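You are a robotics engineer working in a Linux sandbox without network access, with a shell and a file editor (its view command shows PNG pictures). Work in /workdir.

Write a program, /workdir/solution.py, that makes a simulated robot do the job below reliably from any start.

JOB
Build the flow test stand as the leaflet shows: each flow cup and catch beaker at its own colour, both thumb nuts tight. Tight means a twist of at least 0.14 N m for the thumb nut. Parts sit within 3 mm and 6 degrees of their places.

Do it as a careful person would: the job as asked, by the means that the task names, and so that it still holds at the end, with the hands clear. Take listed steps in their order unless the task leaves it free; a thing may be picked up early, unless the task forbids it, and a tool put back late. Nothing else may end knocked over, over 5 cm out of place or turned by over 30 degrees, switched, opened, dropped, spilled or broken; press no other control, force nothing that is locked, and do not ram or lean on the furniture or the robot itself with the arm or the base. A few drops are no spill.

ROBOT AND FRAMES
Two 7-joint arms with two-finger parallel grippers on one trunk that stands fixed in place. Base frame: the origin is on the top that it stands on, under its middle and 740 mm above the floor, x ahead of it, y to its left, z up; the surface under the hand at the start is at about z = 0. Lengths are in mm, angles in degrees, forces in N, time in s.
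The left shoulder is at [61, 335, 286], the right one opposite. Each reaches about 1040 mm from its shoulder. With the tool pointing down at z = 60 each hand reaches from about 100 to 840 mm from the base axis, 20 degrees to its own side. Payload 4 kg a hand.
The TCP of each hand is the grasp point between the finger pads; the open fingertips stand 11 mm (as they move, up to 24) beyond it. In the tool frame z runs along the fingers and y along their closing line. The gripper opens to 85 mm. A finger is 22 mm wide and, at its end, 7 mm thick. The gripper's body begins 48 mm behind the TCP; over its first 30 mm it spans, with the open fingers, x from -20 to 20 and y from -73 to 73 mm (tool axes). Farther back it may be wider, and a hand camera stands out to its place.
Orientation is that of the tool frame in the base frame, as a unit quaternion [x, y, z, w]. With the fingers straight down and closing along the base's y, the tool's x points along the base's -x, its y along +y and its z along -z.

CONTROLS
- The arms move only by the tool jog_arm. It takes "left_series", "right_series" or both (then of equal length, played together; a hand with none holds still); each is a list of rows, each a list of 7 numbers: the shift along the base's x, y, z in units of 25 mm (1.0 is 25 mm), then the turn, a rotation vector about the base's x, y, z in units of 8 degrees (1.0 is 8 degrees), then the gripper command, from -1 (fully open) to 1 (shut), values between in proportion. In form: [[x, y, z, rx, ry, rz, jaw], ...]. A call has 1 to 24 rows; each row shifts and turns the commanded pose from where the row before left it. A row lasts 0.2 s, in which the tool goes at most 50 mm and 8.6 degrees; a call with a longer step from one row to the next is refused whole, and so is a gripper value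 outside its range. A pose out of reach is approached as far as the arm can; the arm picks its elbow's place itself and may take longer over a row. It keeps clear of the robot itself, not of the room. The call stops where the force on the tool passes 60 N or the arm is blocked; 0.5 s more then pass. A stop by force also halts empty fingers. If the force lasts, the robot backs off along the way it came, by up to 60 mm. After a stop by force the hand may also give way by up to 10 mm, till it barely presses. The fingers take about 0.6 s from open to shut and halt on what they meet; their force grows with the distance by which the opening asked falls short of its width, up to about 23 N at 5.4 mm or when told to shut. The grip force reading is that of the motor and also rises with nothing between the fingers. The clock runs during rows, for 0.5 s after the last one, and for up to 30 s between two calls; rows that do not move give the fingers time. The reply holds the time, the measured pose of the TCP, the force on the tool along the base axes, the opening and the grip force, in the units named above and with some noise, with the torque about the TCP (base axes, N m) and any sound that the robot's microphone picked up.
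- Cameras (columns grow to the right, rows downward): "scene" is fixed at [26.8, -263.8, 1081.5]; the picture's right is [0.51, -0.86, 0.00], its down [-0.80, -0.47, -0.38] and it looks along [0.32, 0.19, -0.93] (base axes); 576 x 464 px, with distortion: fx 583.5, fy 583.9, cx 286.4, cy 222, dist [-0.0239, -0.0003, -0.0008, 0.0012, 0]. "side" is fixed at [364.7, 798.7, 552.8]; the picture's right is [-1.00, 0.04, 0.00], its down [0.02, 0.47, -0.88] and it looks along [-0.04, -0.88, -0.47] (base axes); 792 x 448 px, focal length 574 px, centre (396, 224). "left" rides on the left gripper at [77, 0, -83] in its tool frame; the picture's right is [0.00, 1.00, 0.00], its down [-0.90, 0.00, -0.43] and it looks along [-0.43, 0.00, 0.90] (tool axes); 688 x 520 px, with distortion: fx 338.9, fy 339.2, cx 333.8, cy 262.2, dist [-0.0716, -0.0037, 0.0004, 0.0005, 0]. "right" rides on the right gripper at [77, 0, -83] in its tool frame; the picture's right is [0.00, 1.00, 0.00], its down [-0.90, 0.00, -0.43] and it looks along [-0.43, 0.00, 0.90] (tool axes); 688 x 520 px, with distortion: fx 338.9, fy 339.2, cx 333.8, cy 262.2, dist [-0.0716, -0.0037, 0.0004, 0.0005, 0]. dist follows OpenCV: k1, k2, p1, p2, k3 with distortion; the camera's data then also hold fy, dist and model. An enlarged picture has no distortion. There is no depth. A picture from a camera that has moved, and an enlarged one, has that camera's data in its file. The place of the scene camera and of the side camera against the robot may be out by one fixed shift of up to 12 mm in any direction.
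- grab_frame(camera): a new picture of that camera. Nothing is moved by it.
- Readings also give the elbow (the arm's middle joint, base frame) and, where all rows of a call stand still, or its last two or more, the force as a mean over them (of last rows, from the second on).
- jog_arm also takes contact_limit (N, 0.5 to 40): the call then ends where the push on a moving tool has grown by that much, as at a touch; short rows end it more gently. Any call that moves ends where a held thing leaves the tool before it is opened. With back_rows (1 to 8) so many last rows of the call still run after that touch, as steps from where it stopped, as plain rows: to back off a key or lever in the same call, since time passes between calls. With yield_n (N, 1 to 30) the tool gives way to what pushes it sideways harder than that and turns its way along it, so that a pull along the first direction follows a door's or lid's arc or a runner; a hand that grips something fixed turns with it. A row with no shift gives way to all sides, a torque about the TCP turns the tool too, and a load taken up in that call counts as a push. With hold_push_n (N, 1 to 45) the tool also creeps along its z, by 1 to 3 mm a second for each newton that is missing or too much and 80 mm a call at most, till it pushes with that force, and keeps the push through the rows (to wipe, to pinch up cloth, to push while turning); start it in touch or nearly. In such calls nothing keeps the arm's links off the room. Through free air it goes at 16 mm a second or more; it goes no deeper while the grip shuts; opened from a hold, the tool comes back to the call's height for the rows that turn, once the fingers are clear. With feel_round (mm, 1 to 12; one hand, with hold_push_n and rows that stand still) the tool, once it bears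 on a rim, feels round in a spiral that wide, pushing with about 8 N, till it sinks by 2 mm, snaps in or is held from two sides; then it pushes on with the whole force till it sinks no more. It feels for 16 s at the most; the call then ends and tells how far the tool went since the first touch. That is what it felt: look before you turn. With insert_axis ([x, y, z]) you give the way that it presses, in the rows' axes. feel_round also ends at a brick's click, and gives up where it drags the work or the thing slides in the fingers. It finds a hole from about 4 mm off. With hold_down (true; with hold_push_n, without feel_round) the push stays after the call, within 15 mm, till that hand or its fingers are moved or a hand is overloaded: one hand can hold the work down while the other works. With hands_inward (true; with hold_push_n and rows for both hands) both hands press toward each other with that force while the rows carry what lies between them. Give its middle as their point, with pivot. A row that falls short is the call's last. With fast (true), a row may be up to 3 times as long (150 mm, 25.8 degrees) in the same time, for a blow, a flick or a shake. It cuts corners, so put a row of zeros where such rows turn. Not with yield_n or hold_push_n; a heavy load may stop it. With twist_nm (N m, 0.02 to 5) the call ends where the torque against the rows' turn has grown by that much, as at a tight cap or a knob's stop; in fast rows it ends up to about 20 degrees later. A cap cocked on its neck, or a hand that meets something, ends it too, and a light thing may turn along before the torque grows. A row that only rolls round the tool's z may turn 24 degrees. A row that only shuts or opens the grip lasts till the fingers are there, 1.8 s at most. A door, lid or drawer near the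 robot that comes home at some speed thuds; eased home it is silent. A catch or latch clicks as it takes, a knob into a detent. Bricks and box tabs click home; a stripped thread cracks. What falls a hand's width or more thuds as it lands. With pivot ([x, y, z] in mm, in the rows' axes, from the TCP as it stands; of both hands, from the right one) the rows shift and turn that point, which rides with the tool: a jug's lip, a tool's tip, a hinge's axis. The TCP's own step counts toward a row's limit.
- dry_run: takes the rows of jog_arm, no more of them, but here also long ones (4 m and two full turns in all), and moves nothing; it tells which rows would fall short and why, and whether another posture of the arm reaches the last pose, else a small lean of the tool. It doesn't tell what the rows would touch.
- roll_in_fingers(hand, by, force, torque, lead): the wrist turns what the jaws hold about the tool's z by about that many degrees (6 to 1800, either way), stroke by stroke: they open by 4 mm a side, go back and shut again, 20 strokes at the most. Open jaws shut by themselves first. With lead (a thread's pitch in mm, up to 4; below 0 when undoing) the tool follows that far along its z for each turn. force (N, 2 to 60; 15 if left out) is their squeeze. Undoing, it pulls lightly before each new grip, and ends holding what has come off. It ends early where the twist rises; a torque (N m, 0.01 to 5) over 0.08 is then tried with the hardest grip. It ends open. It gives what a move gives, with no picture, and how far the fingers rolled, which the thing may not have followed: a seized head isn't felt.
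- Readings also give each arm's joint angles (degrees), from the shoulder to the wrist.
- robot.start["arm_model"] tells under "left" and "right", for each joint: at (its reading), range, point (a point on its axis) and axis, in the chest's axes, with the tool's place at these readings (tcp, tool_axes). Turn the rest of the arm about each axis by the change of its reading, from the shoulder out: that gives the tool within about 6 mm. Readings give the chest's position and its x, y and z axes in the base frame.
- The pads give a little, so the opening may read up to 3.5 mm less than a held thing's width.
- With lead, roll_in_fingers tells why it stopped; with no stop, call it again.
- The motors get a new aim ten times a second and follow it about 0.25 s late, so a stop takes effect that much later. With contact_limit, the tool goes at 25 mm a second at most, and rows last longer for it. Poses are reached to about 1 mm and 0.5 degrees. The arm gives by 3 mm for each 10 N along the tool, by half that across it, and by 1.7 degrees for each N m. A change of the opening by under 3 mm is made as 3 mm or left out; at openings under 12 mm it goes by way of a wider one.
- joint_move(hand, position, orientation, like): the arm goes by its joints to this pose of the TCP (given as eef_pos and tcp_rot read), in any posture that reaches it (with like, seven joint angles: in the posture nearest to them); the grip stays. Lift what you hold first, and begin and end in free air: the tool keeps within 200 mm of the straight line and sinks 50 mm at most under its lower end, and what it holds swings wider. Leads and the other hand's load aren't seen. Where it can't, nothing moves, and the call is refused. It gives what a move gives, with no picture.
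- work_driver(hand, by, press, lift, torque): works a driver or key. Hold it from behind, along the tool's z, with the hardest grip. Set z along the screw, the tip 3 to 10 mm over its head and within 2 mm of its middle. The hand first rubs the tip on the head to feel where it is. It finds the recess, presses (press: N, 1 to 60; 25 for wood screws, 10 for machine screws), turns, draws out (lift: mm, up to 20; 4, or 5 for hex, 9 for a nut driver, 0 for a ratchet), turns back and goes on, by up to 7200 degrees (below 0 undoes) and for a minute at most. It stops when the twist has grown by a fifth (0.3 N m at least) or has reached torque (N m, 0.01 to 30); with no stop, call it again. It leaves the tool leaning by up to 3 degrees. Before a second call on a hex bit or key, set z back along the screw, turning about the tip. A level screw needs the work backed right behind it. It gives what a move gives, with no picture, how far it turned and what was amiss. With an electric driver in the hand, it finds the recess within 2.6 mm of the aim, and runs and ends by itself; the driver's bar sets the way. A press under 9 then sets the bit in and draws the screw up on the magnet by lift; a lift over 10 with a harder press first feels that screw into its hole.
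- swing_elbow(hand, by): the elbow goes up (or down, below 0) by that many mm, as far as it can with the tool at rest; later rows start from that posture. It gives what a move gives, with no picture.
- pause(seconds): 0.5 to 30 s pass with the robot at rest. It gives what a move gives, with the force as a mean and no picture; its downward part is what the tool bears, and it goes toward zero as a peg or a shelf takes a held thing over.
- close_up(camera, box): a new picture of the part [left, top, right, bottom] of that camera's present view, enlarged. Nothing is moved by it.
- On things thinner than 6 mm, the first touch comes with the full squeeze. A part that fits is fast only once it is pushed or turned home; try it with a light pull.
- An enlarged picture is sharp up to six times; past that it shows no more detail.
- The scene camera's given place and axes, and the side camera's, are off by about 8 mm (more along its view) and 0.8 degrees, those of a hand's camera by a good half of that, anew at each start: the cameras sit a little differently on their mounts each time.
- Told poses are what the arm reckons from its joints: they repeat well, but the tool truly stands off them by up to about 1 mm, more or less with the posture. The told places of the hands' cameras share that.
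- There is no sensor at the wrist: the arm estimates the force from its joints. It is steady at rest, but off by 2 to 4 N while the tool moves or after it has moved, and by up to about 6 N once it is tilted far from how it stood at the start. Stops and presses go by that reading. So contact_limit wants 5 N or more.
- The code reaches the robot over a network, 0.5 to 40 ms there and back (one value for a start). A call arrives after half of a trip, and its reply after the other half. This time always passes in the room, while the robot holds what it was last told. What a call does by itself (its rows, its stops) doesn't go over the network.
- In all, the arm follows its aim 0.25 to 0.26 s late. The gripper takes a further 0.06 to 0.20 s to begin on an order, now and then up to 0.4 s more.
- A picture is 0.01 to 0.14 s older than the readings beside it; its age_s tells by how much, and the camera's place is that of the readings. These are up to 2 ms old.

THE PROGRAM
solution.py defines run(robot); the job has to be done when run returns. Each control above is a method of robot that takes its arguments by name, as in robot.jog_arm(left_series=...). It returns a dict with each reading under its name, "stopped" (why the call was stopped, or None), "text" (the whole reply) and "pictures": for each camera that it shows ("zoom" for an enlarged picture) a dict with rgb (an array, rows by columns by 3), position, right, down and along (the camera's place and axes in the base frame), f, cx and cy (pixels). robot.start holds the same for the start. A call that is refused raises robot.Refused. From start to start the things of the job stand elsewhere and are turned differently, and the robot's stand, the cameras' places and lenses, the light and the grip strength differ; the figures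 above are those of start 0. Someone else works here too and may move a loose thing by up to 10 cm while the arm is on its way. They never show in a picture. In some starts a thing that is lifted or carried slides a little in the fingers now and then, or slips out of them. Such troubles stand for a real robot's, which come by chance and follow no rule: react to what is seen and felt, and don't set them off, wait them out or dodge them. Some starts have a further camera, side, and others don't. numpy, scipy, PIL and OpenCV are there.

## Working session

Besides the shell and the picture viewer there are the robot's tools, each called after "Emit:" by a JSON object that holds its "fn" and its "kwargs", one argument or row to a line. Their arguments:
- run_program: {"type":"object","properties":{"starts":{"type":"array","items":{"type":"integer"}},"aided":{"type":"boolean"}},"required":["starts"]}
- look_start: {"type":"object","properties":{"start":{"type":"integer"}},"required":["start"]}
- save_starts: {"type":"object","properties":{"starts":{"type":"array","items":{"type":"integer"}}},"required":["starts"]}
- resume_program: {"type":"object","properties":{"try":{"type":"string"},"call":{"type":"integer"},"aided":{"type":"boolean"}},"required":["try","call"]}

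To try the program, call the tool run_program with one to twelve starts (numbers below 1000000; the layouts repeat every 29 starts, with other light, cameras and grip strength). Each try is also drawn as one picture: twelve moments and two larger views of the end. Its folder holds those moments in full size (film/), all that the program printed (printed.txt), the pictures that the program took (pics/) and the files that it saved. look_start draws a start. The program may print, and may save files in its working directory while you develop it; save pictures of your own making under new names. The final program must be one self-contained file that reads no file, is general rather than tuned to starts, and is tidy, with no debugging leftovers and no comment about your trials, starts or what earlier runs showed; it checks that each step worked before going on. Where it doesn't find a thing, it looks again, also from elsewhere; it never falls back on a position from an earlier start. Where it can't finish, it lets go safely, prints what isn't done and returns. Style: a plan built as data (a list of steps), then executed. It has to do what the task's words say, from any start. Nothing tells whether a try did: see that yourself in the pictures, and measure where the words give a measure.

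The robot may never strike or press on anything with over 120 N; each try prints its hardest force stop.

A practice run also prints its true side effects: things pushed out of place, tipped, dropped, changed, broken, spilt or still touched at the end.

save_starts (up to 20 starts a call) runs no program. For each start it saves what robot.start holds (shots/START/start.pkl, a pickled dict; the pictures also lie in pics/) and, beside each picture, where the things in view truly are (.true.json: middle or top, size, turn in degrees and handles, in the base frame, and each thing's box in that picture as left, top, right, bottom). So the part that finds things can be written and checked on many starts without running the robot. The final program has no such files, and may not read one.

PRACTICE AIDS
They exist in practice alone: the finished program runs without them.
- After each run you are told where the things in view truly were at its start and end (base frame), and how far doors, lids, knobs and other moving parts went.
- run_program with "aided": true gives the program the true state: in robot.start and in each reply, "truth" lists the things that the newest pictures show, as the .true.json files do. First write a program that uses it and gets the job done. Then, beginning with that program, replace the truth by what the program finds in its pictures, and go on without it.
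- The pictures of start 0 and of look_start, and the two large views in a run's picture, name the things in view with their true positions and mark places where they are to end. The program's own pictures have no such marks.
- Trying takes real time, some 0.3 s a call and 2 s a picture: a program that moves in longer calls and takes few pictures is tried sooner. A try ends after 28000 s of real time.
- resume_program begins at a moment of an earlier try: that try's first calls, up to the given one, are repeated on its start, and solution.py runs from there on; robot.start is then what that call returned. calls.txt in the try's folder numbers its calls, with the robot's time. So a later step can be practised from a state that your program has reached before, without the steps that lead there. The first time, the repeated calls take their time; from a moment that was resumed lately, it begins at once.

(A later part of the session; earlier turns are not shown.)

```bash
cd /workdir && cat src/c_arm.py src/d_view.py
```

```text
# ---------------------------------------------------------------------------------------------
# The robot's body
# ---------------------------------------------------------------------------------------------

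FULL_OPENING = 85.0
JOINT_MARGIN = 7.0
POLE = Thing(Shape(tube(0, 55, 0, 1100), Box((0, 85), (-45, 45), (0, 150)), Box((-200, 700), (-500, 500), (980, 1500))),
             frame())


def fingertip(opening):
    """How far the fingertips stand beyond the TCP; they swing forward as they close."""
    return 24.3 - 57.15 + np.sqrt(57.15 ** 2 - (opening / 2 - 4.9) ** 2)


@lru_cache(None)
def gripper(opening):
    """The fingers and the palm, in the tool frame."""
    half, tip = opening / 2, fingertip(opening)
    finger = [((-11, 11), (half, half + 7), (tip - 37, tip)),
              ((-8, 8), (half + 7, half + 14), (tip - 45, tip - 6)),
              ((-14, 14), (half, half + 33), (tip - 62, tip - 43)),
              ((-19, 19), (min(half + 18, 50), max(half + 32, 70)), (tip - 95, tip - 52))]
    return Shape(*(Box(x, side * np.array(y), z) for x, y, z in finger for side in (-1, 1)),
                 Box((-20, 20), (-42, 42), (-95, -48)))


@lru_cache(None)
def gripper_spheres(opening):
    """The whole hand with its camera and wrist, as rows of centre and radius in the tool frame."""
    fittings = (Box((62, 100), (-22, 22), (-122, -84)), Box((-56, -30), (-18, 18), (-127, -82)),
                Box((30, 85), (-45, 45), (-170, -130)))
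    wrist = [(0, 0, z, 42) for z in range(-125, -250, -25)]
    return np.vstack([solid.spheres() for solid in gripper(opening).solids + fittings] + wrist)


class Arm:
    """Kinematics of one arm. Postures are rows of seven joint angles."""

    SWIVELS = (0, 20, -20, 45, -45)

    def __init__(self, start, side):
        model = start["arm_model"][side]
        chest = frame(np.transpose(start["chest axes"]), start["chest position"])
        self.limits = np.array(model["range"], float).T
        self.reference = np.array(model["at"], float)
        self.points = apply(chest, np.array(model["point"]))
        self.axes = unit(np.array(model["axis"]) @ chest[:3, :3].T)
        self.tool = chest @ frame(Rotation.from_matrix(np.transpose(model["tool_axes"])).as_matrix(), model["tcp"])
        points, axes, tool = self.forward(np.zeros(7))
        self.signs = np.sign([axes[i, 1 if i % 2 else 2] for i in range(7)])
        self.straight_tool = frame(tool[:3, :3])
        self.shoulder = np.array([*points[0, :2], points[1, 2]])
        self.upper, self.fore, self.wrist = np.diff([points[1, 2], points[3, 2], points[5, 2], tool[2, 3]])
        self.column = Thing(Shape(tube(0, 56, 0, self.shoulder[2] + 55, self.shoulder[:2])), frame())

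    def forward(self, postures):
        """The joints' points and axes, and the tool's pose."""
        turns = turn(self.axes, postures - self.reference)
        turns[..., :3, 3] = self.points - (turns[..., :3, :3] @ self.points[..., None])[..., 0]
        chain, points, axes = np.eye(4), [], []
        for i in range(7):
            chain = chain @ turns[..., i, :, :]
            points.append(chain[..., :3, :3] @ self.points[i] + chain[..., :3, 3])
            axes.append(chain[..., :3, :3] @ self.axes[i])
        return np.stack(points, -2), np.stack(axes, -2), chain @ self.tool

    def follow(self, postures, goals, rounds=6):
        """The postures next to the given ones that reach the goals, as jogging finds them; NaN where none does."""
        postures = np.array(np.broadcast_to(postures, goals.shape[:-2] + (7,)))
        for _ in range(rounds):
            points, axes, tool = self.forward(postures)
            twist = np.cross(tool[..., :3, :3], goals[..., :3, :3], axis=-2).sum(-1) / 2
            error = np.concatenate([(goals - tool)[..., :3, 3] / 300, twist], -1)
            effect = np.concatenate([np.cross(axes, tool[..., None, :3, 3] - points) / 300, axes], -1)
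            system = np.swapaxes(effect, -1, -2) @ effect + 1e-4 * np.eye(6)
            step = np.degrees(effect @ np.linalg.solve(system, error[..., None]))[..., 0]
            postures += step / np.maximum(abs(step).max(-1, keepdims=True) / 20, 1)
        return np.where((norm(error) < 0.01)[..., None], postures, np.nan)

    def rough_postures(self, goals):
        """Elbow-up postures for each goal, over the swivels and both ways of the wrist, good to a few degrees."""
        goals = goals[..., None, :, :]
        span = goals[..., :3, 3] - self.wrist * goals[..., :3, 2] - self.shoulder
        swivel = np.radians(self.SWIVELS)
        with np.errstate(invalid="ignore"):
            elbow = np.arccos((norm(span) ** 2 - self.upper ** 2 - self.fore ** 2) / (2 * self.upper * self.fore))
            ahead, aside = (self.fore * np.sin(elbow) * part(swivel) for part in (np.cos, np.sin))
            radial = np.sqrt(span[..., 0] ** 2 + span[..., 1] ** 2 - aside ** 2)
        lean = np.arctan2(radial, span[..., 2]) - np.arctan2(ahead, self.upper + self.fore * np.cos(elbow))
        heading = np.arctan2(span[..., 1], span[..., 0]) - np.arctan2(aside, radial)
        arm = np.degrees(np.broadcast_arrays(heading, lean, swivel, elbow))
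        forearm = turn(Z, arm[0]) @ turn(Y, arm[1]) @ turn(Z, arm[2]) @ turn(Y, arm[3])
        rest = inverse(forearm) @ goals @ self.straight_tool.T
        wrist = np.degrees([np.arctan2(rest[..., 1, 2], rest[..., 0, 2]), np.arccos(np.clip(rest[..., 2, 2], -1, 1)),
                            np.arctan2(rest[..., 2, 1], -rest[..., 2, 0])])
        flipped = [wrist[0] + 180, -wrist[1], wrist[2] + 180]
        angles = np.concatenate([np.stack([*arm, *way], -1) for way in (wrist, flipped)], -2)
        return (angles * self.signs + 180) % 360 - 180

    def margin(self, postures):
        """How far postures are from the joints' limits and from a stretched elbow or wrist."""
        room = np.minimum(postures - self.limits[0], self.limits[1] - postures).min(-1)
        return np.nan_to_num(np.minimum(room, abs(postures[..., [3, 5]]).min(-1) - 8), nan=-180)

    def link_spheres(self, postures):
        """Centres and radii of spheres along the upper arm, the forearm and the wrist."""
        points, _, tool = self.forward(postures)
        stations = [points[..., 1, :], points[..., 3, :], points[..., 5, :], tool[..., :3, 3] - 250 * tool[..., :3, 2]]
        links = [(0, np.linspace(0.4, 1, 7), 56), (1, np.linspace(0.12, 1, 8), 52), (2, [0.5, 1], 46)]
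        centres = [stations[i] + (stations[i + 1] - stations[i]) * share for i, shares, _ in links for share in shares]
        return np.stack(centres, -2), np.array([radius for _, shares, radius in links for _ in shares], float)


# ---------------------------------------------------------------------------------------------
# Pictures
# ---------------------------------------------------------------------------------------------

TINTS = {"purple": (125, 70, 150), "green": (45, 125, 85), "orange": (215, 105, 45), "blue": (60, 125, 180),
         "white": (205, 200, 190), "black": (55, 55, 55), "wood": (190, 160, 110)}


class View:
    """A picture and its camera. The hand that carries the camera corrects its place and hides part of it."""

    def __init__(self, picture, hand=None):
        self.rgb, self.hand = picture["rgb"], hand
        axes = np.column_stack([picture["right"], picture["down"], picture["along"]])
        self.told = frame(Rotation.from_matrix(axes).as_matrix(), picture["position"])
        self.focal = np.array([picture["f"], picture.get("fy", picture["f"])])
        self.centre = np.array([picture["cx"], picture["cy"]]) - 0.5
        self.distortion = picture.get("dist", np.zeros(5))
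        self.size = np.array(self.rgb.shape[1::-1])
        self.fingers = Thing(gripper(round(hand.width)), hand.pose) if hand else None

    @property
    def pose(self):
        return self.told @ self.hand.mount if self.hand else self.told

    @property
    def eye(self):
        return self.pose[:3, 3]

    @cached_property
    def hidden(self):
        """Which pixels the hand's own fingers cover."""
        return self.covered_by([self.fingers] if self.hand else [], 1.0)

    def lens(self, local):
        """The pixels of points in the camera's frame; points behind it land far outside the picture."""
        depth = np.maximum(local[..., 2], 1e-3)
        x, y = local[..., 0] / depth, local[..., 1] / depth
        k1, k2, p1, p2, k3 = (float(k) for k in self.distortion)
        r2 = np.minimum(x * x + y * y, 2.5)
        gain = 1 + r2 * (k1 + r2 * (k2 + r2 * k3)) + 2 * np.clip(p1 * y + p2 * x, -0.1, 0.1)
        return np.stack([x * gain + p2 * r2, y * gain + p1 * r2], -1) * self.focal + self.centre

    def project(self, points):
        return self.lens(apply(inverse(self.pose), points))

    def shows(self, pixels, border=0):
        return ((pixels >= border) & (pixels <= self.size - 1 - border)).all(-1)

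    def sample(self, image, pixels):
        """The image's values at a two-dimensional array of pixels."""
        pixels = np.clip(pixels, -9, 9999).astype(np.float32)
        return cv2.remap(image, pixels[..., 0], pixels[..., 1], cv2.INTER_LINEAR, borderMode=cv2.BORDER_REPLICATE)

    def covered_by(self, things, grow=2.0):
        """Which pixels the things cover, each solid grown by so many mm."""
        mask = np.zeros(self.rgb.shape[:2], np.uint8)
        for thing, solid in ((thing, solid) for thing in things for solid in thing.shape.solids):
            local = apply(inverse(self.pose) @ thing.pose, solid.skin(max(np.ptp(solid.corners, axis=0)) / 8))
            local = local[local[:, 2] > 8]
            if len(local):
                hull = cv2.convexHull(np.clip(self.lens(local), -4000, 4000).astype(np.int32))
                cv2.fillConvexPoly(mask, hull, 1)
                width = 2 * grow * self.focal[0] / max(np.median(local[:, 2]), 40)
                cv2.polylines(mask, [hull], True, 1, int(np.clip(width, 1, 200)))
        return mask.astype(bool)


def match_stand(view, yaws=range(-30, 31, 3)):
    """The stand's pose that best explains a picture, with how well it does (1 at best)."""
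    cell = 3.0
    xs, ys = np.arange(-105, 75, cell), np.arange(-180, 180, cell)
    points = grid(xs, ys, [BASE_TOP])
    template = np.tile(TINTS["wood"], (len(points), 1))
    paints = [("white", SLAB), *RINGS.items(), *SQUARES.items(), *(("black", seat) for seat in BLACK_SEATS)]
    for colour, solid in paints:
        template[solid.distance(points) < 0.5] = TINTS[colour]

    def stressed(rgb):
        level = np.log(cv2.GaussianBlur(rgb.astype(np.float32), (0, 0), 1.2) + 20)
        return level - 0.7 * level.mean(-1, keepdims=True)

    template = stressed(template.reshape(len(xs), len(ys), 3))
    us, vs = np.arange(-50, 800, cell), np.arange(-750, 750, cell)
    best = (0.0, frame())
    for yaw in yaws:
        pixels = view.project(apply(turn(Z, yaw), grid(us, vs, [BASE_TOP]))).reshape(len(us), len(vs), 2)
        top_view = np.where(view.shows(pixels)[..., None], view.sample(view.rgb, pixels), TINTS["wood"])
        top_view = stressed(top_view)
        scores = cv2.matchTemplate(top_view, template, cv2.TM_CCOEFF_NORMED)
        i, j = np.unravel_index(scores.argmax(), scores.shape)
        if scores[i, j] > best[0]:
            best = (float(scores[i, j]), turn(Z, yaw) @ shift((us[i] - xs[0], vs[j] - ys[0], 0)))
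    return best
```

```bash
cd /workdir && cat src/e_fit.py src/f_find.py
```

```text
# ---------------------------------------------------------------------------------------------
# Fitting a model's edges to pictures
# ---------------------------------------------------------------------------------------------

Fit = namedtuple("Fit", "pose support edges information")
FREE = (30, 30, 30, 20, 20, 20)
RESTING = (20, 20, 1.5, 2, 2, 20)


def visible_edges(thing, view, blockers):
    """The thing's edge points and directions, in its own frame, that the view shows."""
    step = max(norm(thing.shape.bounds.high - thing.shape.bounds.low) / 90, 2.5)
    points, tangents = thing.shape.outline(apply(inverse(thing.pose), view.eye[None])[0], step)
    placed = apply(thing.pose, points)
    pixels = view.project(placed)
    seen = view.shows(pixels, 6)
    seen[seen] = ~view.hidden[tuple(pixels[seen, ::-1].astype(int).T)]
    rays = placed[seen, None] + unit(view.eye - placed[seen])[:, None] * (4 * 1.15 ** np.arange(30) - 1)[:, None]
    ahead = norm(rays - placed[seen, None]) < norm(view.eye - placed[seen, None])
    seen[seen] = ((clearance([b for b in blockers if b is not thing], rays, 0, 3.0) > 0.8) | ~ahead).all(1)
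    return points[seen], tangents[seen]


def find_edges(view, points, tangents, reach):
    """Looks across each edge point for an edge in the picture, within reach (mm).

    Returns how far off it lies (mm), the direction in space that this is measured along, the edge's
    contrast and the size of a pixel there.
    """
    pixels = view.project(points)
    along = unit(view.project(points + 0.3 * tangents) - pixels)
    across = along[:, ::-1] * [1, -1]
    normals = unit(np.cross(tangents, points - view.eye))
    scale = np.sum((view.project(points + normals) - pixels) * across, 1)
    normals, scale = normals * np.sign(scale)[:, None], abs(scale)
    step = np.maximum(reach * scale / 8, 0.7)
    offsets = np.arange(-13, 14) * step[:, None]
    strip = pixels[:, None] + offsets[..., None] * across[:, None]
    slide = (along * np.clip(0.6 * scale, 1, 4)[:, None])[:, None]
    level = np.log(sum(view.sample(view.rgb, strip + side * slide).astype(np.float32) for side in (-1, 0, 1)) + 45)
    slope = norm(level[:, 4:] + 2 * (level[:, 3:-1] - level[:, 1:-3]) - level[:, :-4]) / 4
    before, peak, after = slope[:, :-2], slope[:, 1:-1], slope[:, 2:]
    fraction = np.clip(0.5 * (before - after) / np.minimum(before + after - 2 * peak, -1e-6), -0.5, 0.5)
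    misses = (offsets[:, 3:-3] + fraction * step[:, None]) / scale[:, None]
    nearness = np.exp(-(misses / np.maximum(reach, 1.5 / scale)[:, None]) ** 2)
    merit = np.where((peak >= before) & (peak > after), peak / (peak + 0.25) * nearness, 0)
    best = np.arange(len(points)), merit.argmax(1)
    return misses[best], normals, np.where(merit[best] > 0, peak[best], 0), 1 / scale


def fit(thing, views, blockers=(), doubt=FREE, reaches=(5, 4, 3, 2, 1.3, 0.8), axes=np.eye(3)):
    """The pose near the thing's own at which its edges best meet those in the views.

    doubt says how far off the thing may be in shift and turn along the axes. The support of the result is
    the share of the visible edge points that are found in the pictures.
    """
    basis = np.kron(np.eye(2), axes)
    prior = basis @ np.diag(1 / np.square(doubt)) @ basis.T
    pose, support, count, information = thing.pose, 0.0, 0, np.zeros((6, 6))
    blockers = [blocker for blocker in blockers if blocker is not thing]
    for index, reach in enumerate(reaches):
        if index % 3 == 0:
            outlines = [(view, *visible_edges(Thing(thing.shape, pose), view, blockers)) for view in views]
            outlines = [outline for outline in outlines if len(outline[1]) > 5]
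        if not outlines:
            return Fit(pose, 0.0, 0, np.zeros((6, 6)))
        found = [find_edges(view, apply(pose, points), tangents @ pose[:3, :3].T, reach)
                 for view, points, tangents in outlines]
        misses, normals, contrast, pixel = (np.concatenate(column) for column in zip(*found))
        levers = np.vstack([points for _, points, _ in outlines]) @ pose[:3, :3].T
        effect = np.hstack([normals, np.radians(np.cross(levers, normals))])
        trust = contrast ** 2 / (contrast ** 2 + 0.06 ** 2) / (0.3 + pixel) ** 2
        drift, motion = motion_between(thing.pose, pose), np.zeros(6)
        for _ in range(4):
            left = (misses - effect @ motion) / np.maximum(0.4 * reach, 0.6 * pixel)
            weights = trust / (1 + left ** 2) ** 1.5
            information = effect.T @ (weights[:, None] * effect)
            motion = np.linalg.solve(information + prior, effect.T @ (weights * misses) - prior @ drift)
        pose = displaced(pose, motion)
        left = (misses - effect @ motion) / (0.5 + 0.7 * pixel)
        support, count = np.mean(np.clip(contrast / 0.1 - 0.4, 0, 1) * np.exp(-left ** 4)), len(misses)
    return Fit(pose, float(support), count, information)


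def calibrate(hand, stand, turned, others=(), blockers=()):
    """Finds how a hand's camera truly sits. Returns the stand's pose and the least support of the turned views.

    The turned views show the base from one posture with only the wrist turned, so they share the arm's error.
    """
    yaw = np.degrees(np.arctan2(stand[1, 0], stand[0, 0]))
    views = [*turned, *others]
    slacks = [(0.15, 0.02)] * len(turned) + [(0.8, 0.06)] * len(others)
    guesses = [stand] * len(views) if others else [match_stand(view, yaw + np.arange(-3, 4, 1.5))[1] for view in views]
    for reaches in ((6, 5, 4, 3, 2, 1.3), (2, 1.3, 0.8, 0.8)):
        fits = [fit(Thing(BASE, guess), [view], blockers, (30, 30, 10, 1, 1, 5), reaches)
                for view, guess in zip(views, guesses)]
        sightings = []
        for view, result, slack in zip(views, fits, slacks):
            if result.edges > 150 and result.support > 0.45:
                spreading = np.linalg.inv(result.information) + np.diag(np.repeat(slack, 3) ** 2)
                sightings.append((view, inverse(view.pose) @ result.pose, np.linalg.cholesky(np.linalg.inv(spreading)).T))

        def poses(unknowns):
            return displaced(frame(), unknowns[:6]), displaced(stand, np.insert(unknowns[6:], 2, [0, 0, 0]))

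        def misses(unknowns):
            mount, base = poses(unknowns)
            return np.concatenate([unknowns[:6] / [10, 10, 10, 1, 1, 1]] + [
                weight @ motion_between(base, view.told @ mount @ sight) for view, sight, weight in sightings])

        hand.mount, stand = poses(least_squares(misses, np.zeros(9), loss="soft_l1").x)
        guesses = [stand] * len(views)
    return stand, min(result.support for result in fits[:len(turned)])


# ---------------------------------------------------------------------------------------------
# Finding parts: the views vote on where in space each colour is, and edge fits test the best places
# ---------------------------------------------------------------------------------------------

# The hue and its half width (degrees) and the least strength of each colour, in the plane of log(R/G) and log(G/B).
HUES = {"green": (160, 24, 0.3), "blue": (205, 21, 0.22), "purple": (305, 27, 0.25), "red": (10, 17, 0.5),
        "orange": (41, 13, 0.68), "brass": (74, 9, 0.55), "lime": (95, 12, 0.5)}
BOARD_CHROMA, TABLE_CHROMA = (0.16, 0.29), (0.27, 0.42)
VOXEL = 4.0

Sighting = namedtuple("Sighting", "score kind colour pose")


def ground(points):
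    """The height of the table, the board or the base under points of the stand's frame."""
    return np.max([np.where((abs(points - box.corners.mean(0)) < (box.high - box.low) / 2)[..., :2].all(-1), box.high[2], 0)
                   for box in (BOARD, SLAB)], 0)


def colour_maps(view, stand, colours):
    """For each colour, how surely each pixel has it, after balancing the picture on the wood."""
    level = np.log(cv2.GaussianBlur(view.rgb, (0, 0), 0.8).astype(np.float32) + 6)
    chroma = level[..., :2] - level[..., 1:]
    wood = grid(spread(-300, 200, 12), spread(-560, 560, 12), [0.0])
    wood[:, 2] = ground(wood)
    pixels = view.project(apply(stand, wood))
    seen = view.shows(pixels) & (wood[:, 2] < BASE_TOP)
    seen[seen] = ~view.hidden[tuple(pixels[seen, ::-1].astype(int).T)]
    if seen.sum() > 30:
        expected = np.where(wood[seen, 2:] > 0, BOARD_CHROMA, TABLE_CHROMA)
        chroma -= np.median(chroma[tuple(pixels[seen, ::-1].astype(int).T)] - expected, 0).clip(-0.2, 0.2)
    strength, hue = cv2.cartToPolar(chroma[..., 0], chroma[..., 1], angleInDegrees=True)

    def sureness(colour):
        if colour == "grey":
            return np.clip((0.23 - strength) / 0.09, 0, 1)
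        middle, width, least = HUES[colour]
        return (np.clip((width - abs((hue - middle + 180) % 360 - 180)) / 4 + 0.5, 0, 1)
                * np.clip((strength - least) / 0.15 + 0.5, 0, 1))

    return [sureness(colour) for colour in colours]


class Votes:
    """For each colour, the share of the views that see it at each point above a patch of the table."""

    def __init__(self, views, stand, fixed, known, colours, area):
        self.stand, self.colours = stand, list(colours)
        (x0, y0), (x1, y1) = area
        self.floor = grid(np.arange(x0, x1, VOXEL), np.arange(y0, y1, VOXEL), [0.0])
        self.floor[:, 2] = ground(self.floor)
        self.size = (len(np.arange(x0, x1, VOXEL)), len(np.arange(y0, y1, VOXEL)))
        heights = np.arange(0, 120, VOXEL)
        totals = np.zeros((len(heights), *self.size, len(self.colours) + 2), np.uint16)
        for view in views:
            free = ~(view.hidden | view.covered_by([fixed["leaflet"], *known]))
            wooden = free & view.covered_by([fixed["table"]], 0) & ~view.covered_by([fixed["base"], fixed["leaflet's foot"]])
            layers = [image * (wooden if colour == "grey" else free)
                      for colour, image in zip(self.colours, colour_maps(view, stand, self.colours))]
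            image = (np.dstack(layers + [free, wooden]) * np.float32(255)).astype(np.uint8)
            to_camera = inverse(view.pose) @ stand
            eye = inverse(to_camera)[:3, 3]
            local = apply(to_camera, self.floor).astype(np.float32).reshape(*self.size, 3)
            steep = (norm((self.floor - eye)[:, :2]) < 1.25 * eye[2]).reshape(*self.size, 1)
            for total, height in zip(totals, heights):
                pixels = np.where(steep, view.lens(local + np.float32(height * to_camera[:3, 2])).clip(-9, 9999), -9)
                total += cv2.remap(image, pixels.astype(np.float32), None, cv2.INTER_NEAREST)
        self.totals = totals

    def volume(self, colour):
        voters = self.totals[..., -1 if colour == "grey" else -2]
        return self.totals[..., self.colours.index(colour)] / (voters + np.float32(200))

    def candidates(self, kind, colour, most):
        """The poses at which a part best fills the colour's volume, with nothing of that colour beside it."""
        border = int(norm(kind.shape.bounds.high) / VOXEL) + 12
        volume = np.pad(self.volume(colour), ((0, 0), (border, border), (border, border)))
        reach = int(np.clip(kind.shape.bounds.high[2] / VOXEL, 1, 7))
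        likely = ndimage.maximum_filter(ndimage.uniform_filter(volume[1:].max(0), 3), 2 * reach + 1) > 0.4
        cells = np.argwhere(likely[border:-border, border:-border])
        if not len(cells):
            return []
        strides, flat = np.array([volume.shape[2], 1, volume[0].size]), volume.ravel()
        origins = (cells + border) @ strides[:2]
        places, scores = self.floor[cells @ (self.size[1], 1)], []
        for rest in range(len(kind.rests)):
            scores.append(np.array([flat[origins[:, None] + filled @ strides].mean(1)
                                    - flat[origins[:, None] + empty @ strides].mean(1)
                                    for _, filled, empty in resting_poses(kind, rest)]))
        best, found = np.max([score.max(0) for score in scores], 0), []
        for _ in range(most):
            if best.max() < 0.2:
                break
            close = norm(places - places[best.argmax()]) < 10 + 0.6 * kind.shape.bounds.high.max()
            for rest, score in enumerate(scores):
                index, cell = np.unravel_index((score * close).argmax(), score.shape)
                if score[index, cell] > 0.6 * best.max():
                    pose = self.stand @ shift(places[cell]) @ resting_poses(kind, rest)[index][0]
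                    found.append((float(score[index, cell]), pose))
            best[close] = 0
        return found


@lru_cache(None)
def resting_poses(kind, rest):
    """For each heading of a part that rests over the origin: its pose, voxels that it colours and voxels beside it."""
    step = np.clip(np.degrees(7 / kind.shape.bounds.high.max()), 3, 30)
    lowest = apply(frame(kind.rests[rest, :3, :3]), kind.shape.skin(3))[:, 2].min()
    solid = convex(kind.painted or kind.shape)
    core = grid(*(middles(low, high, 3) for low, high in zip(solid.bounds.low, solid.bounds.high)))
    core = core[solid.distance(core, 1) < -1]
    poses = []
    for pose in turn(Z, spread(0, 360, step)) @ shift(-lowest * Z) @ kind.rests[rest]:
        if all(unlikeness(kind, pose, other) > step / 2 for other in poses):
            poses.append(pose)
    return [(pose, *probes(apply(pose, core), kind.mirrors)) for pose in poses]


def probes(points, only_top):
    """A sample of the voxels that points lie in, and of voxels beside them."""
    filled = np.rint(points[points[:, 2] > points[:, 2].max() - (1 if only_top else 999)] / VOXEL).astype(int)
    roof = np.full((100, 100), -1)
    np.maximum.at(roof, tuple((filled[:, :2] + 50).T), filled[:, 2])
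    apart, nearest = ndimage.distance_transform_edt(roof < 0, return_indices=True)
    beside = (apart > 2.2) & (apart < 3.3)
    empty = np.column_stack([np.argwhere(beside) - 50, roof[tuple(nearest[:, beside])]])
    return [voxels[np.random.default_rng(0).permutation(len(voxels))[:count]] for voxels, count in ((filled, 130), (empty, 50))]


def unlikeness(kind, one, other):
    """By how many degrees two attitudes of a part differ, as far as that shows."""
    axes = [2] if kind.round else [0, 1, 2]
    return min(angle_between(one[:3, axes].T, (other @ flip)[:3, axes].T).max() for flip in (frame(), *kind.flips))


def best_views(views, point, count):
    """The views that show a point best, preferring those from different sides."""
    def shows(view):
        pixel = view.project(point[None])[0]
        return view.shows(pixel, 15) and not view.hidden[int(pixel[1]), int(pixel[0])]

    left, chosen = [view for view in views if shows(view)], []
    while left and len(chosen) < count:
        chosen.append(min(left, key=lambda view: norm(view.eye - point) * (1 + sum(
            np.exp(-(angle_between(view.eye - point, other.eye - point) / 20) ** 2) for other in chosen))))
        left.remove(chosen[-1])
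    return chosen


def overlap(one, other):
    """How deep two things run into each other."""
    if norm(one.position - other.position) > norm(one.shape.bounds.high) + norm(other.shape.bounds.high):
        return 0.0
    return max(-convex(a.shape).distance(apply(inverse(a.pose) @ b.pose, convex(b.shape).skin(5)), 0).min()
               for a, b in ((one, other), (other, one)))


@lru_cache(None)
def convex(shape):
    """The shape with its hollows filled."""
    def filled(solid):
        if not isinstance(solid, Lathe):
            return solid
        outside = solid.section[solid.section[:, 1].argmin():solid.section[:, 1].argmax() + 1]
        return Lathe([(0, outside[0, 1]), *outside, (0, outside[-1, 1])], solid.at[:2])

    return Shape(*map(filled, shape.solids))


def find_parts(missing, views, stand, fixed, known, area):
    """Looks for the missing parts in the views and gives a pose to each that is found."""
    wanted = Counter((part.kind, part.colour) for part in missing)
    votes = Votes(views, stand, fixed, known, {colour for _, colour in wanted}, area)
    blockers, sightings = [*fixed.values(), *known], []
    for (kind, colour), count in wanted.items():
        for fill, pose in votes.candidates(kind, colour, count + 2):
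            nearby = best_views(views, pose[:3, 3], 5)
            result = fit(Thing(kind.shape, pose), nearby, blockers, (8, 8, 4, 12, 12, 12), (5, 4, 3, 2, 1.3, 1))
            if len(nearby) > 1 and result.edges > 40:
                sightings.append(Sighting(result.support + 0.5 * fill, kind, colour, result.pose))
    found = []
    for sighting in sorted(sightings, key=lambda sighting: -sighting.score):
        thing = Thing(sighting.kind.shape, sighting.pose)
        takers = [part for part in missing if (part.kind, part.colour) == sighting[1:3] and part.pose is None]
        if takers and sighting.score > 0.5 and all(overlap(thing, other) < 4 for other in found):
            takers[0].pose = sighting.pose
            found.append(takers[0])
    return sightings
```

```bash
cd /workdir && cat src/g_motion.py dev/collect.py dev/lib.py dev/fake.py
```

```text
# ---------------------------------------------------------------------------------------------
# Moving the arms
# ---------------------------------------------------------------------------------------------

DOWN = turn(Y, 180)
PARKED = np.array([0.0, -10, 0, 95, 0, 25, 0])
TRAVEL_GAP, LINK_GAP = 18.0, 12.0


class Setback(Exception):
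    """Something did not go as planned; the step may be tried again."""


class Hand:
    """One arm with its gripper: the last readings, what it holds and how its camera truly sits."""

    def __init__(self, start, side):
        self.side, self.arm = side, Arm(start, side)
        self.mount = frame()
        self.opening = FULL_OPENING
        self.load, self.hold = None, frame()
        self.read(start)
        self.blank = View(start["pictures"][side], self)
        self.told_camera = inverse(self.pose) @ self.blank.told

    def read(self, reply):
        self.posture = np.array(reply[self.side + "_joint angles"], float)
        self.pose = frame(Rotation.from_quat(reply[self.side + "_tcp_rot"]).as_matrix(), reply[self.side + "_eef_pos"])
        self.width = float(np.clip(reply[self.side + "_grip_width"], 0, FULL_OPENING))
        if self.load:
            self.load.pose = self.pose @ self.hold

    def is_at(self, posture):
        """Whether the tool and the elbow are where this posture has them."""
        (joints, wanted), _, (tool, goal) = self.arm.forward(np.array([self.posture, posture]))
        return norm(motion_between(tool, goal)) < 4 and norm(joints - wanted).max() < 60

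    def spheres(self):
        """The gripper and its load as spheres in the tool frame."""
        spheres = gripper_spheres(round(max(self.width, self.opening)))
        if self.load:
            spheres = np.vstack([spheres, np.insert(apply(self.hold, self.load.shape.skin(12)), 3, 0, 1)])
        return spheres

    def body(self, posture):
        """The arm in a posture, as an obstacle for the other arm."""
        centres, radii = self.arm.link_spheres(posture)
        head = apply(self.arm.forward(posture)[2], np.array([[0, 0, -25], [25, 0, -110], [20, 0, -185]]))
        return Thing(Shape(Balls(np.vstack([centres, head]), np.append(radii, [75, 90, 75]))), frame())


class Arms:
    """Moves both arms through the room without touching what is known to be in it."""

    def __init__(self, robot):
        self.robot = robot
        self.hands = [Hand(robot.start, side) for side in ("right", "left")]
        self.fixed, self.parts = {}, []
        self.random = np.random.default_rng(0)

    def other(self, hand):
        return self.hands[hand is self.hands[0]]

    def call(self, control, **arguments):
        try:
            reply = getattr(self.robot, control)(**arguments)
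        except self.robot.Refused as refusal:
            raise Setback(f"{control} was refused: {refusal}") from None
        for hand in self.hands:
            hand.read(reply)
        return reply

    def scenery(self, but=()):
        """The fixed things and the parts that stand about."""
        but = [*but, *(hand.load for hand in self.hands)]
        things = [*self.fixed.values(), *self.parts, POLE, *(hand.arm.column for hand in self.hands)]
        return [thing for thing in things if thing not in but]

    def obstacles(self, hand, but=()):
        """All that a hand has to avoid once the other arm is parked."""
        return self.scenery(but) + [self.other(hand).body(PARKED)]

    def link_gaps(self, hand, postures, things):
        centres, radii = hand.arm.link_spheres(postures)
        return clearance([thing for thing in things if thing is not hand.arm.column], centres, radii).min(-1) - LINK_GAP

    def gaps(self, hand, postures, things):
        """The room around the arm, the gripper and its load in each posture."""
        spheres = hand.spheres()
        tool = clearance(things, apply(hand.arm.forward(postures)[2], spheres[:, :3]), spheres[:, 3], TRAVEL_GAP + 5)
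        return np.minimum(tool.min(-1), self.link_gaps(hand, postures, things))

    def postures(self, hand, goals, things):
        """For each goal, the most comfortable posture that has room for the links, and its discomfort."""
        rough = hand.arm.rough_postures(goals)
        margin = hand.arm.margin(rough)
        discomfort = abs(rough[..., 2]) / 60 + abs(rough[..., 4]) / 180 + np.maximum(25 - margin, 0) / 15
        usable = margin > JOINT_MARGIN + 2
        usable[usable] = self.link_gaps(hand, rough[usable], things) > 10
        discomfort = np.where(usable, discomfort, np.inf)
        best = np.nan_to_num(rough[np.arange(len(goals)), discomfort.argmin(1)])
        postures = hand.arm.follow(best, goals, 4)
        return postures, np.where(hand.arm.margin(postures) > JOINT_MARGIN, discomfort.min(1), np.inf)

    def route(self, hand, goal):
        """Postures that lead to the goal by straight joint moves with room all the way, or None."""
        arm, other = hand.arm, self.other(hand)
        things = self.scenery() + [other.body(other.posture)]
        ends = np.array([hand.posture, goal])
        lifted = shift(np.outer([40, 90, 160, 240], Z))[:, None] @ arm.forward(ends)[2]
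        between = ends[0] + self.random.uniform(0, 1, (90, 1)) * (ends[1] - ends[0])
        scatter = self.random.normal(0, [20, 20, 20, 20, 20, 25, 30], (90, 7)) - [0, 12, 0, 0, 0, 0, 0]
        vias = np.vstack([arm.follow(ends, lifted).reshape(-1, 7), between + scatter])
        vias = vias[arm.margin(vias) > 3]
        nodes = np.vstack([ends, vias[self.gaps(hand, vias, things) > 8][:45]])
        wanted = np.minimum(self.gaps(hand, nodes, things) - 1.5, TRAVEL_GAP)
        lengths = norm((nodes[:, None] - nodes) * [1, 1, 0.6, 0.8, 0.4, 0.4, 0.15]) + 15
        checked = set()
        for _ in range(150):
            distances, before = dijkstra(lengths, indices=0, return_predecessors=True)
            if np.isinf(distances[1]):
                break
            path = [1]
            while path[0]:
                path.insert(0, before[path[0]])
            for a, b in zip(path, path[1:]):
                if (a, b) not in checked:
                    share = spread(0, 1, 1.3 / lengths[a, b])
                    tight = np.minimum(wanted[a] + share * lengths[a, b], wanted[b] + (1 - share) * lengths[a, b])
                    gaps = self.gaps(hand, nodes[a] + share[:, None] * (nodes[b] - nodes[a]), things)
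                    if (gaps < np.minimum((tight + min(wanted[a], wanted[b])) / 2, TRAVEL_GAP)).any():
                        lengths[a, b] = lengths[b, a] = 0
                        break
                    checked.add((a, b))
            else:
                return nodes[path[1:]]
        return None

    def travel(self, hand, goal):
        """Takes the arm to a posture through free air."""
        if hand.is_at(goal):
            return
        if goal is not PARKED:
            self.travel(self.other(hand), PARKED)
        route = self.route(hand, goal)
        if route is None:
            raise Setback(f"the {hand.side} arm has no free way")
        for posture in route:
            self.swing(hand, hand.posture, posture)

    def swing(self, hand, start, end):
        """A straight joint move, in pieces so short that the tool cannot stray from the checked path."""
        first, middle, last = hand.arm.forward(np.array([start, (start + end) / 2, end]))[2]
        if norm((middle - (first + last) / 2)[:3, 3]) > 45 or abs(end - start)[:6].max() > 75:
            self.swing(hand, start, (start + end) / 2)
            return self.swing(hand, (start + end) / 2, end)
        reply = self.call("joint_move", hand=hand.side, position=last[:3, 3].tolist(),
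                          orientation=Rotation.from_matrix(last[:3, :3]).as_quat().tolist(), like=end.tolist())
        if not hand.is_at(end):
            raise Setback(f"the {hand.side} arm stopped on its way: {reply['stopped']}")

    def rows(self, hand, rows, **options):
        """Plays rows of motions (mm and degrees) with the fingers at the hand's opening."""
        jaw = float(np.clip(1 - 2 * hand.opening / FULL_OPENING, -1, 1))
        series = [(np.asarray(row) / [25, 25, 25, 8, 8, 8]).tolist() + [jaw] for row in rows]
        for first in range(0, len(series), 24):
            reply = self.call("jog_arm", **{hand.side + "_series": series[first:first + 24]}, **options)
            if reply["stopped"]:
                break
        return reply

    def jog(self, hand, goal, step=20.0, rest=0, **options):
        """Moves the tool straight to a pose. Tells whether it got there without being stopped."""
        motion = motion_between(hand.pose, goal)
        count = int(max(norm(motion[:3]) / step, norm(motion[3:]) / min(step / 2, 7))) + 1
        if hand.arm.margin(hand.arm.follow(hand.posture, goal, 8)) < 1:
            raise Setback(f"the {hand.side} arm is at the end of its reach")
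        return not self.rows(hand, [motion / count] * count + [np.zeros(6)] * rest, **options)["stopped"]

    def grip(self, hand, opening):
        hand.opening = float(np.clip(opening, 0, FULL_OPENING))
        self.rows(hand, [np.zeros(6)])

    def look(self, hand, box=None):
        """A picture from the hand's camera, or an enlarged part of it."""
        if box is None:
            return View(self.robot.grab_frame(camera=hand.side)["pictures"][hand.side], hand)
        return View(self.robot.close_up(camera=hand.side, box=box)["pictures"]["zoom"], hand)

    def look_from(self, hand, posture):
        self.travel(hand, posture)
        self.rows(hand, [np.zeros(6)] * 2)
        return self.look(hand)

    def vantage_points(self, spots, height, pitch, most):
        """Hands and postures from which, between them, each spot is seen from several sides."""
        low, high = spots.min(0) - pitch, spots.max(0) + pitch
        places = grid(middles(low[0], high[0], pitch), middles(low[1], high[1], pitch), [height])
        tools = (shift(places)[:, None] @ turn(Z, np.arange(0, 360, 45)) @ DOWN).reshape(-1, 4, 4)
        options, sides, costs = [], [], []
        for hand in self.hands:
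            things, spheres = self.obstacles(hand), hand.spheres()
            postures, discomfort = self.postures(hand, tools, things)
            usable = np.isfinite(discomfort)
            usable[usable] = clearance(things, apply(tools[usable], spheres[:, :3]), spheres[:, 3]).min(1) > 25
            cameras = tools[usable] @ hand.told_camera
            pixels = hand.blank.lens(apply(inverse(cameras), spots))
            free = (~hand.blank.covered_by([hand.blank.fingers], 5)).astype(np.uint8)
            sight = cameras[:, None, :3, 3] - spots
            steep = angle_between(sight, Z)
            seen = hand.blank.shows(pixels, 30) & (hand.blank.sample(free, pixels) > 0) & (steep < 50)
            rays = (spots + 0 * sight)[seen][:, None] + unit(sight[seen])[:, None] * np.arange(12, 260, 16)[:, None]
            seen[seen] = clearance([t for t in things if t is not self.fixed.get("unknown")], rays, 0, 8.0).min(1) > 7
            sector = np.where(steep < 12, 5, np.arctan2(sight[..., 1], sight[..., 0]) * 2.5 / np.pi % 5).astype(int)
            sides.append(seen[..., None] & (sector[..., None] == np.arange(6)))
            options += [(hand, posture) for posture in postures[usable]]
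            costs.append(discomfort[usable] + norm(tools[usable, :3, 3] - hand.arm.shoulder) / 300)
        sides, costs = np.concatenate(sides), np.concatenate(costs)
        chosen, covered = [], np.zeros((len(spots), 6), bool)
        while len(chosen) < most and len(options):
            worth = np.array([1, 1, 0.7, 0.15, 0.03, 0, 0])[covered.sum(1)]
            gains = (sides & ~covered).any(2) @ worth / (1 + 0.05 * costs)
            if gains.max() <= 0:
                break
            chosen.append(options[gains.argmax()])
            covered |= sides[gains.argmax()]
        return sorted(chosen, key=lambda option: (option[0].side != "right", option[1][6]))
import pickle,builtins,time
LOG=open('log.txt','w')
def log(*a): builtins.print(*a,file=LOG,flush=True)
def pack(v):
    return dict(rgb=v.rgb,told=v.told,focal=v.focal,centre=v.centre,distortion=v.distortion,size=v.size,side=v.hand.side,width=v.hand.width,tool=v.hand.pose.copy(),q=v.hand.posture.copy())
def run(robot):
    np.set_printoptions(precision=1,suppress=True,linewidth=190)
    A=Arms(robot); out={'cal':[],'survey':[]}
    call=A.call
    def logged(c,**k):
        t0=time.time(); r=call(c,**k)
        if c=='joint_move': h=[h for h in A.hands if h.side==k['hand']][0]; log(c,h.side,h.posture,'dq',h.posture-k['like'],'delb',norm(h.arm.forward(h.posture)[0][3]-h.arm.forward(np.array(k['like']))[0][3]).round(),r['time_s'],r['stopped'],round(time.time()-t0,1))
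        return r
    A.call=logged
    res=[(match_stand(View(p)),c) for c,p in robot.start['pictures'].items() if c!='side']
    (sc,stand),c=max(res,key=lambda r:r[0][0]+(0.25 if r[1]!='scene' and r[0][0]>.55 else 0)); log(sc,c,stand[:3,3])
    A.fixed=furniture(stand); A.fixed['unknown']=Thing(Shape(Box((-400,400),(-600,600),(0,130))),stand)
    for h in A.hands:
        tools=stand@shift((-15,0,175))@turn(Z,[180.])@DOWN
        q,d=A.postures(h,tools,A.obstacles(h)); log(q,d)
        for q7 in(-120,0,120):
            out['cal'].append(pack(A.look_from(h,np.r_[q[0,:6],q7])))
    spots=apply(stand,grid(spread(-280,280,40),spread(-520,520,40),[20.]))
    spots=spots[clearance([t for t in A.scenery() if t is not A.fixed['unknown']],spots)>5]
    t0=time.time(); V=A.vantage_points(spots,270,100,12); log('views',len(spots),time.time()-t0)
    for h,q in V[::-1]:
        out['survey'].append(pack(A.look_from(h,q)))
    out['stand']=stand
    pickle.dump(out,open('survey.pkl','wb'))
import pickle,time,sys,glob,json,os
from PIL import Image
for _f in sorted(glob.glob('/workdir/src/*.py')): exec(compile(open(_f).read(),_f,'exec'))
np.set_printoptions(precision=2,suppress=True,linewidth=190)
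def truth(s):
    th={}
    for f in glob.glob(f'/workdir/shots/{s%29}/pics/*.true.json'):
        for t in json.load(open(f))['things']: th[(t['name'],tuple(t['centre']))]=t
    return list(th.values())
def true_stand(s):
    b=[t for t in truth(s) if t['name']=='cup bridge'][0]['centre']; return shift([b[0]-145,b[1],0.])
class H:
    def __init__(s,side): s.side=side; s.mount=frame()
def unpack(d,hands):
    v=View.__new__(View)
    for k in('rgb','told','focal','centre','distortion','size'): setattr(v,k,d[k])
    v.hand=hands[d['side']]; v.fingers=Thing(gripper(round(d['width'])),d['tool']); return v
def load_survey(s):
    d=pickle.load(open(sorted(glob.glob(f'/workdir/runs/*_start{s}/survey.pkl'))[-1],'rb')); hands={h:H(h) for h in('left','right')}
    return hands,[unpack(v,hands) for v in d['cal']],[unpack(v,hands) for v in d['survey']],d['stand']
def sheet(ims,cols,out='m0.png',scale=1):
    h=max(i.shape[0] for i in ims); w=max(i.shape[1] for i in ims); o=np.zeros((h*((len(ims)+cols-1)//cols),w*cols,3),np.uint8)
    for k,i in enumerate(ims): o[k//cols*h:k//cols*h+i.shape[0],k%cols*w:k%cols*w+i.shape[1]]=i
    if scale!=1: o=cv2.resize(o,None,fx=scale,fy=scale,interpolation=cv2.INTER_AREA)
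    Image.fromarray(o).save('/workdir/'+out)
def overlay(v,things,blockers=(),im=None,col=(255,0,0),scale=1,dense=False):
    im=(v.rgb if im is None else im).copy()
    if im.shape[1]==v.rgb.shape[1] and scale!=1: im=cv2.resize(im,None,fx=scale,fy=scale,interpolation=cv2.INTER_CUBIC)
    for t in things:
        p,_=visible_edges(t,v,blockers)
        for u in (v.project(apply(t.pose,p))+.5)*scale-.5:
            x,y=np.rint(u).astype(int); im[max(y,0):y+1+(scale>2),max(x,0):x+1+(scale>2)]=col
    return im
def crop(v,things,centre,half,size=360,blockers=(),gamma=.75,col=(255,0,0)):
    u=v.project(np.array([centre]))[0]; r=half*v.focal[0]/((np.array(centre)-v.eye)@v.pose[:3,2]); k=size/2/r
    M=np.array([[k,0,size/2-k*u[0]],[0,k,size/2-k*u[1]]]); im=cv2.warpAffine(v.rgb,M,(size,size),flags=cv2.INTER_CUBIC)
    im=(255*(im/255.)**gamma).astype(np.uint8)
    for t in things:
        p,_=visible_edges(t,v,blockers)
        for x,y in np.rint(v.project(apply(t.pose,p))*k+M[:,2]).astype(int):
            if 0<=x<size and 0<=y<size: im[y:y+2,x:x+2]=col
    return im
def calibrated(s):
    hands,cal,sur,stand=load_survey(s)
    st=[calibrate(hands[h],stand,[v for v in cal if v.hand.side==h]) for h in hands]
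    for v in cal+sur: v.__dict__.pop('hidden',None)
    st=[calibrate(hands[h],x[0],[v for v in cal if v.hand.side==h],[v for v in sur if v.hand.side==h]) for h,x in zip(hands,st)]
    for v in cal+sur: v.__dict__.pop('hidden',None)
    return hands,cal,sur,displaced(st[0][0],motion_between(st[0][0],st[1][0])/2),st
def ready(s):
    hands,cal,sur,_=load_survey(s); m,stand=pickle.load(open(f'/workdir/dev/cal{s}.pkl','rb'))
    for h in hands: hands[h].mount=m[h]
    return cal,sur,stand
KIND={'stand leg':'leg','cup bridge':'bridge','catch beaker':'beaker','flow cup':'cup','cup plunger':'plunger','ruled plate':'plate'}
class Fake:
    """kinematic stand-in for the robot"""
    class Refused(Exception): pass
    def __init__(s,n):
        s.start=pickle.load(open(f'/workdir/shots/{n}/start.pkl','rb')); s.state=dict(s.start); s.arms={h:Arm(s.start,h) for h in('left','right')}; s.n=0
    def put(s,h,q):
        T=s.arms[h].forward(np.array(q))[2]; s.state[h+'_joint angles']=list(q); s.state[h+'_eef_pos']=T[:3,3]; s.state[h+'_tcp_rot']=Rotation.from_matrix(T[:3,:3]).as_quat(); s.n+=1
    def joint_move(s,hand,position,orientation,like): s.put(hand,like); return s.state
    def jog_arm(s,left_series=None,right_series=None,**k):
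        h='left' if left_series else 'right'; q=np.array(s.state[h+'_joint angles']); T=s.arms[h].forward(q)[2]
        for r in left_series or right_series:
            T=displaced(T,np.array(r[:6])*[25,25,25,8,8,8]); q=s.arms[h].follow(q,T); s.state[h+'_grip_width']=(1-r[6])*42.5
        s.put(h,q); return s.state
    def grab_frame(s,camera): return s.start
```

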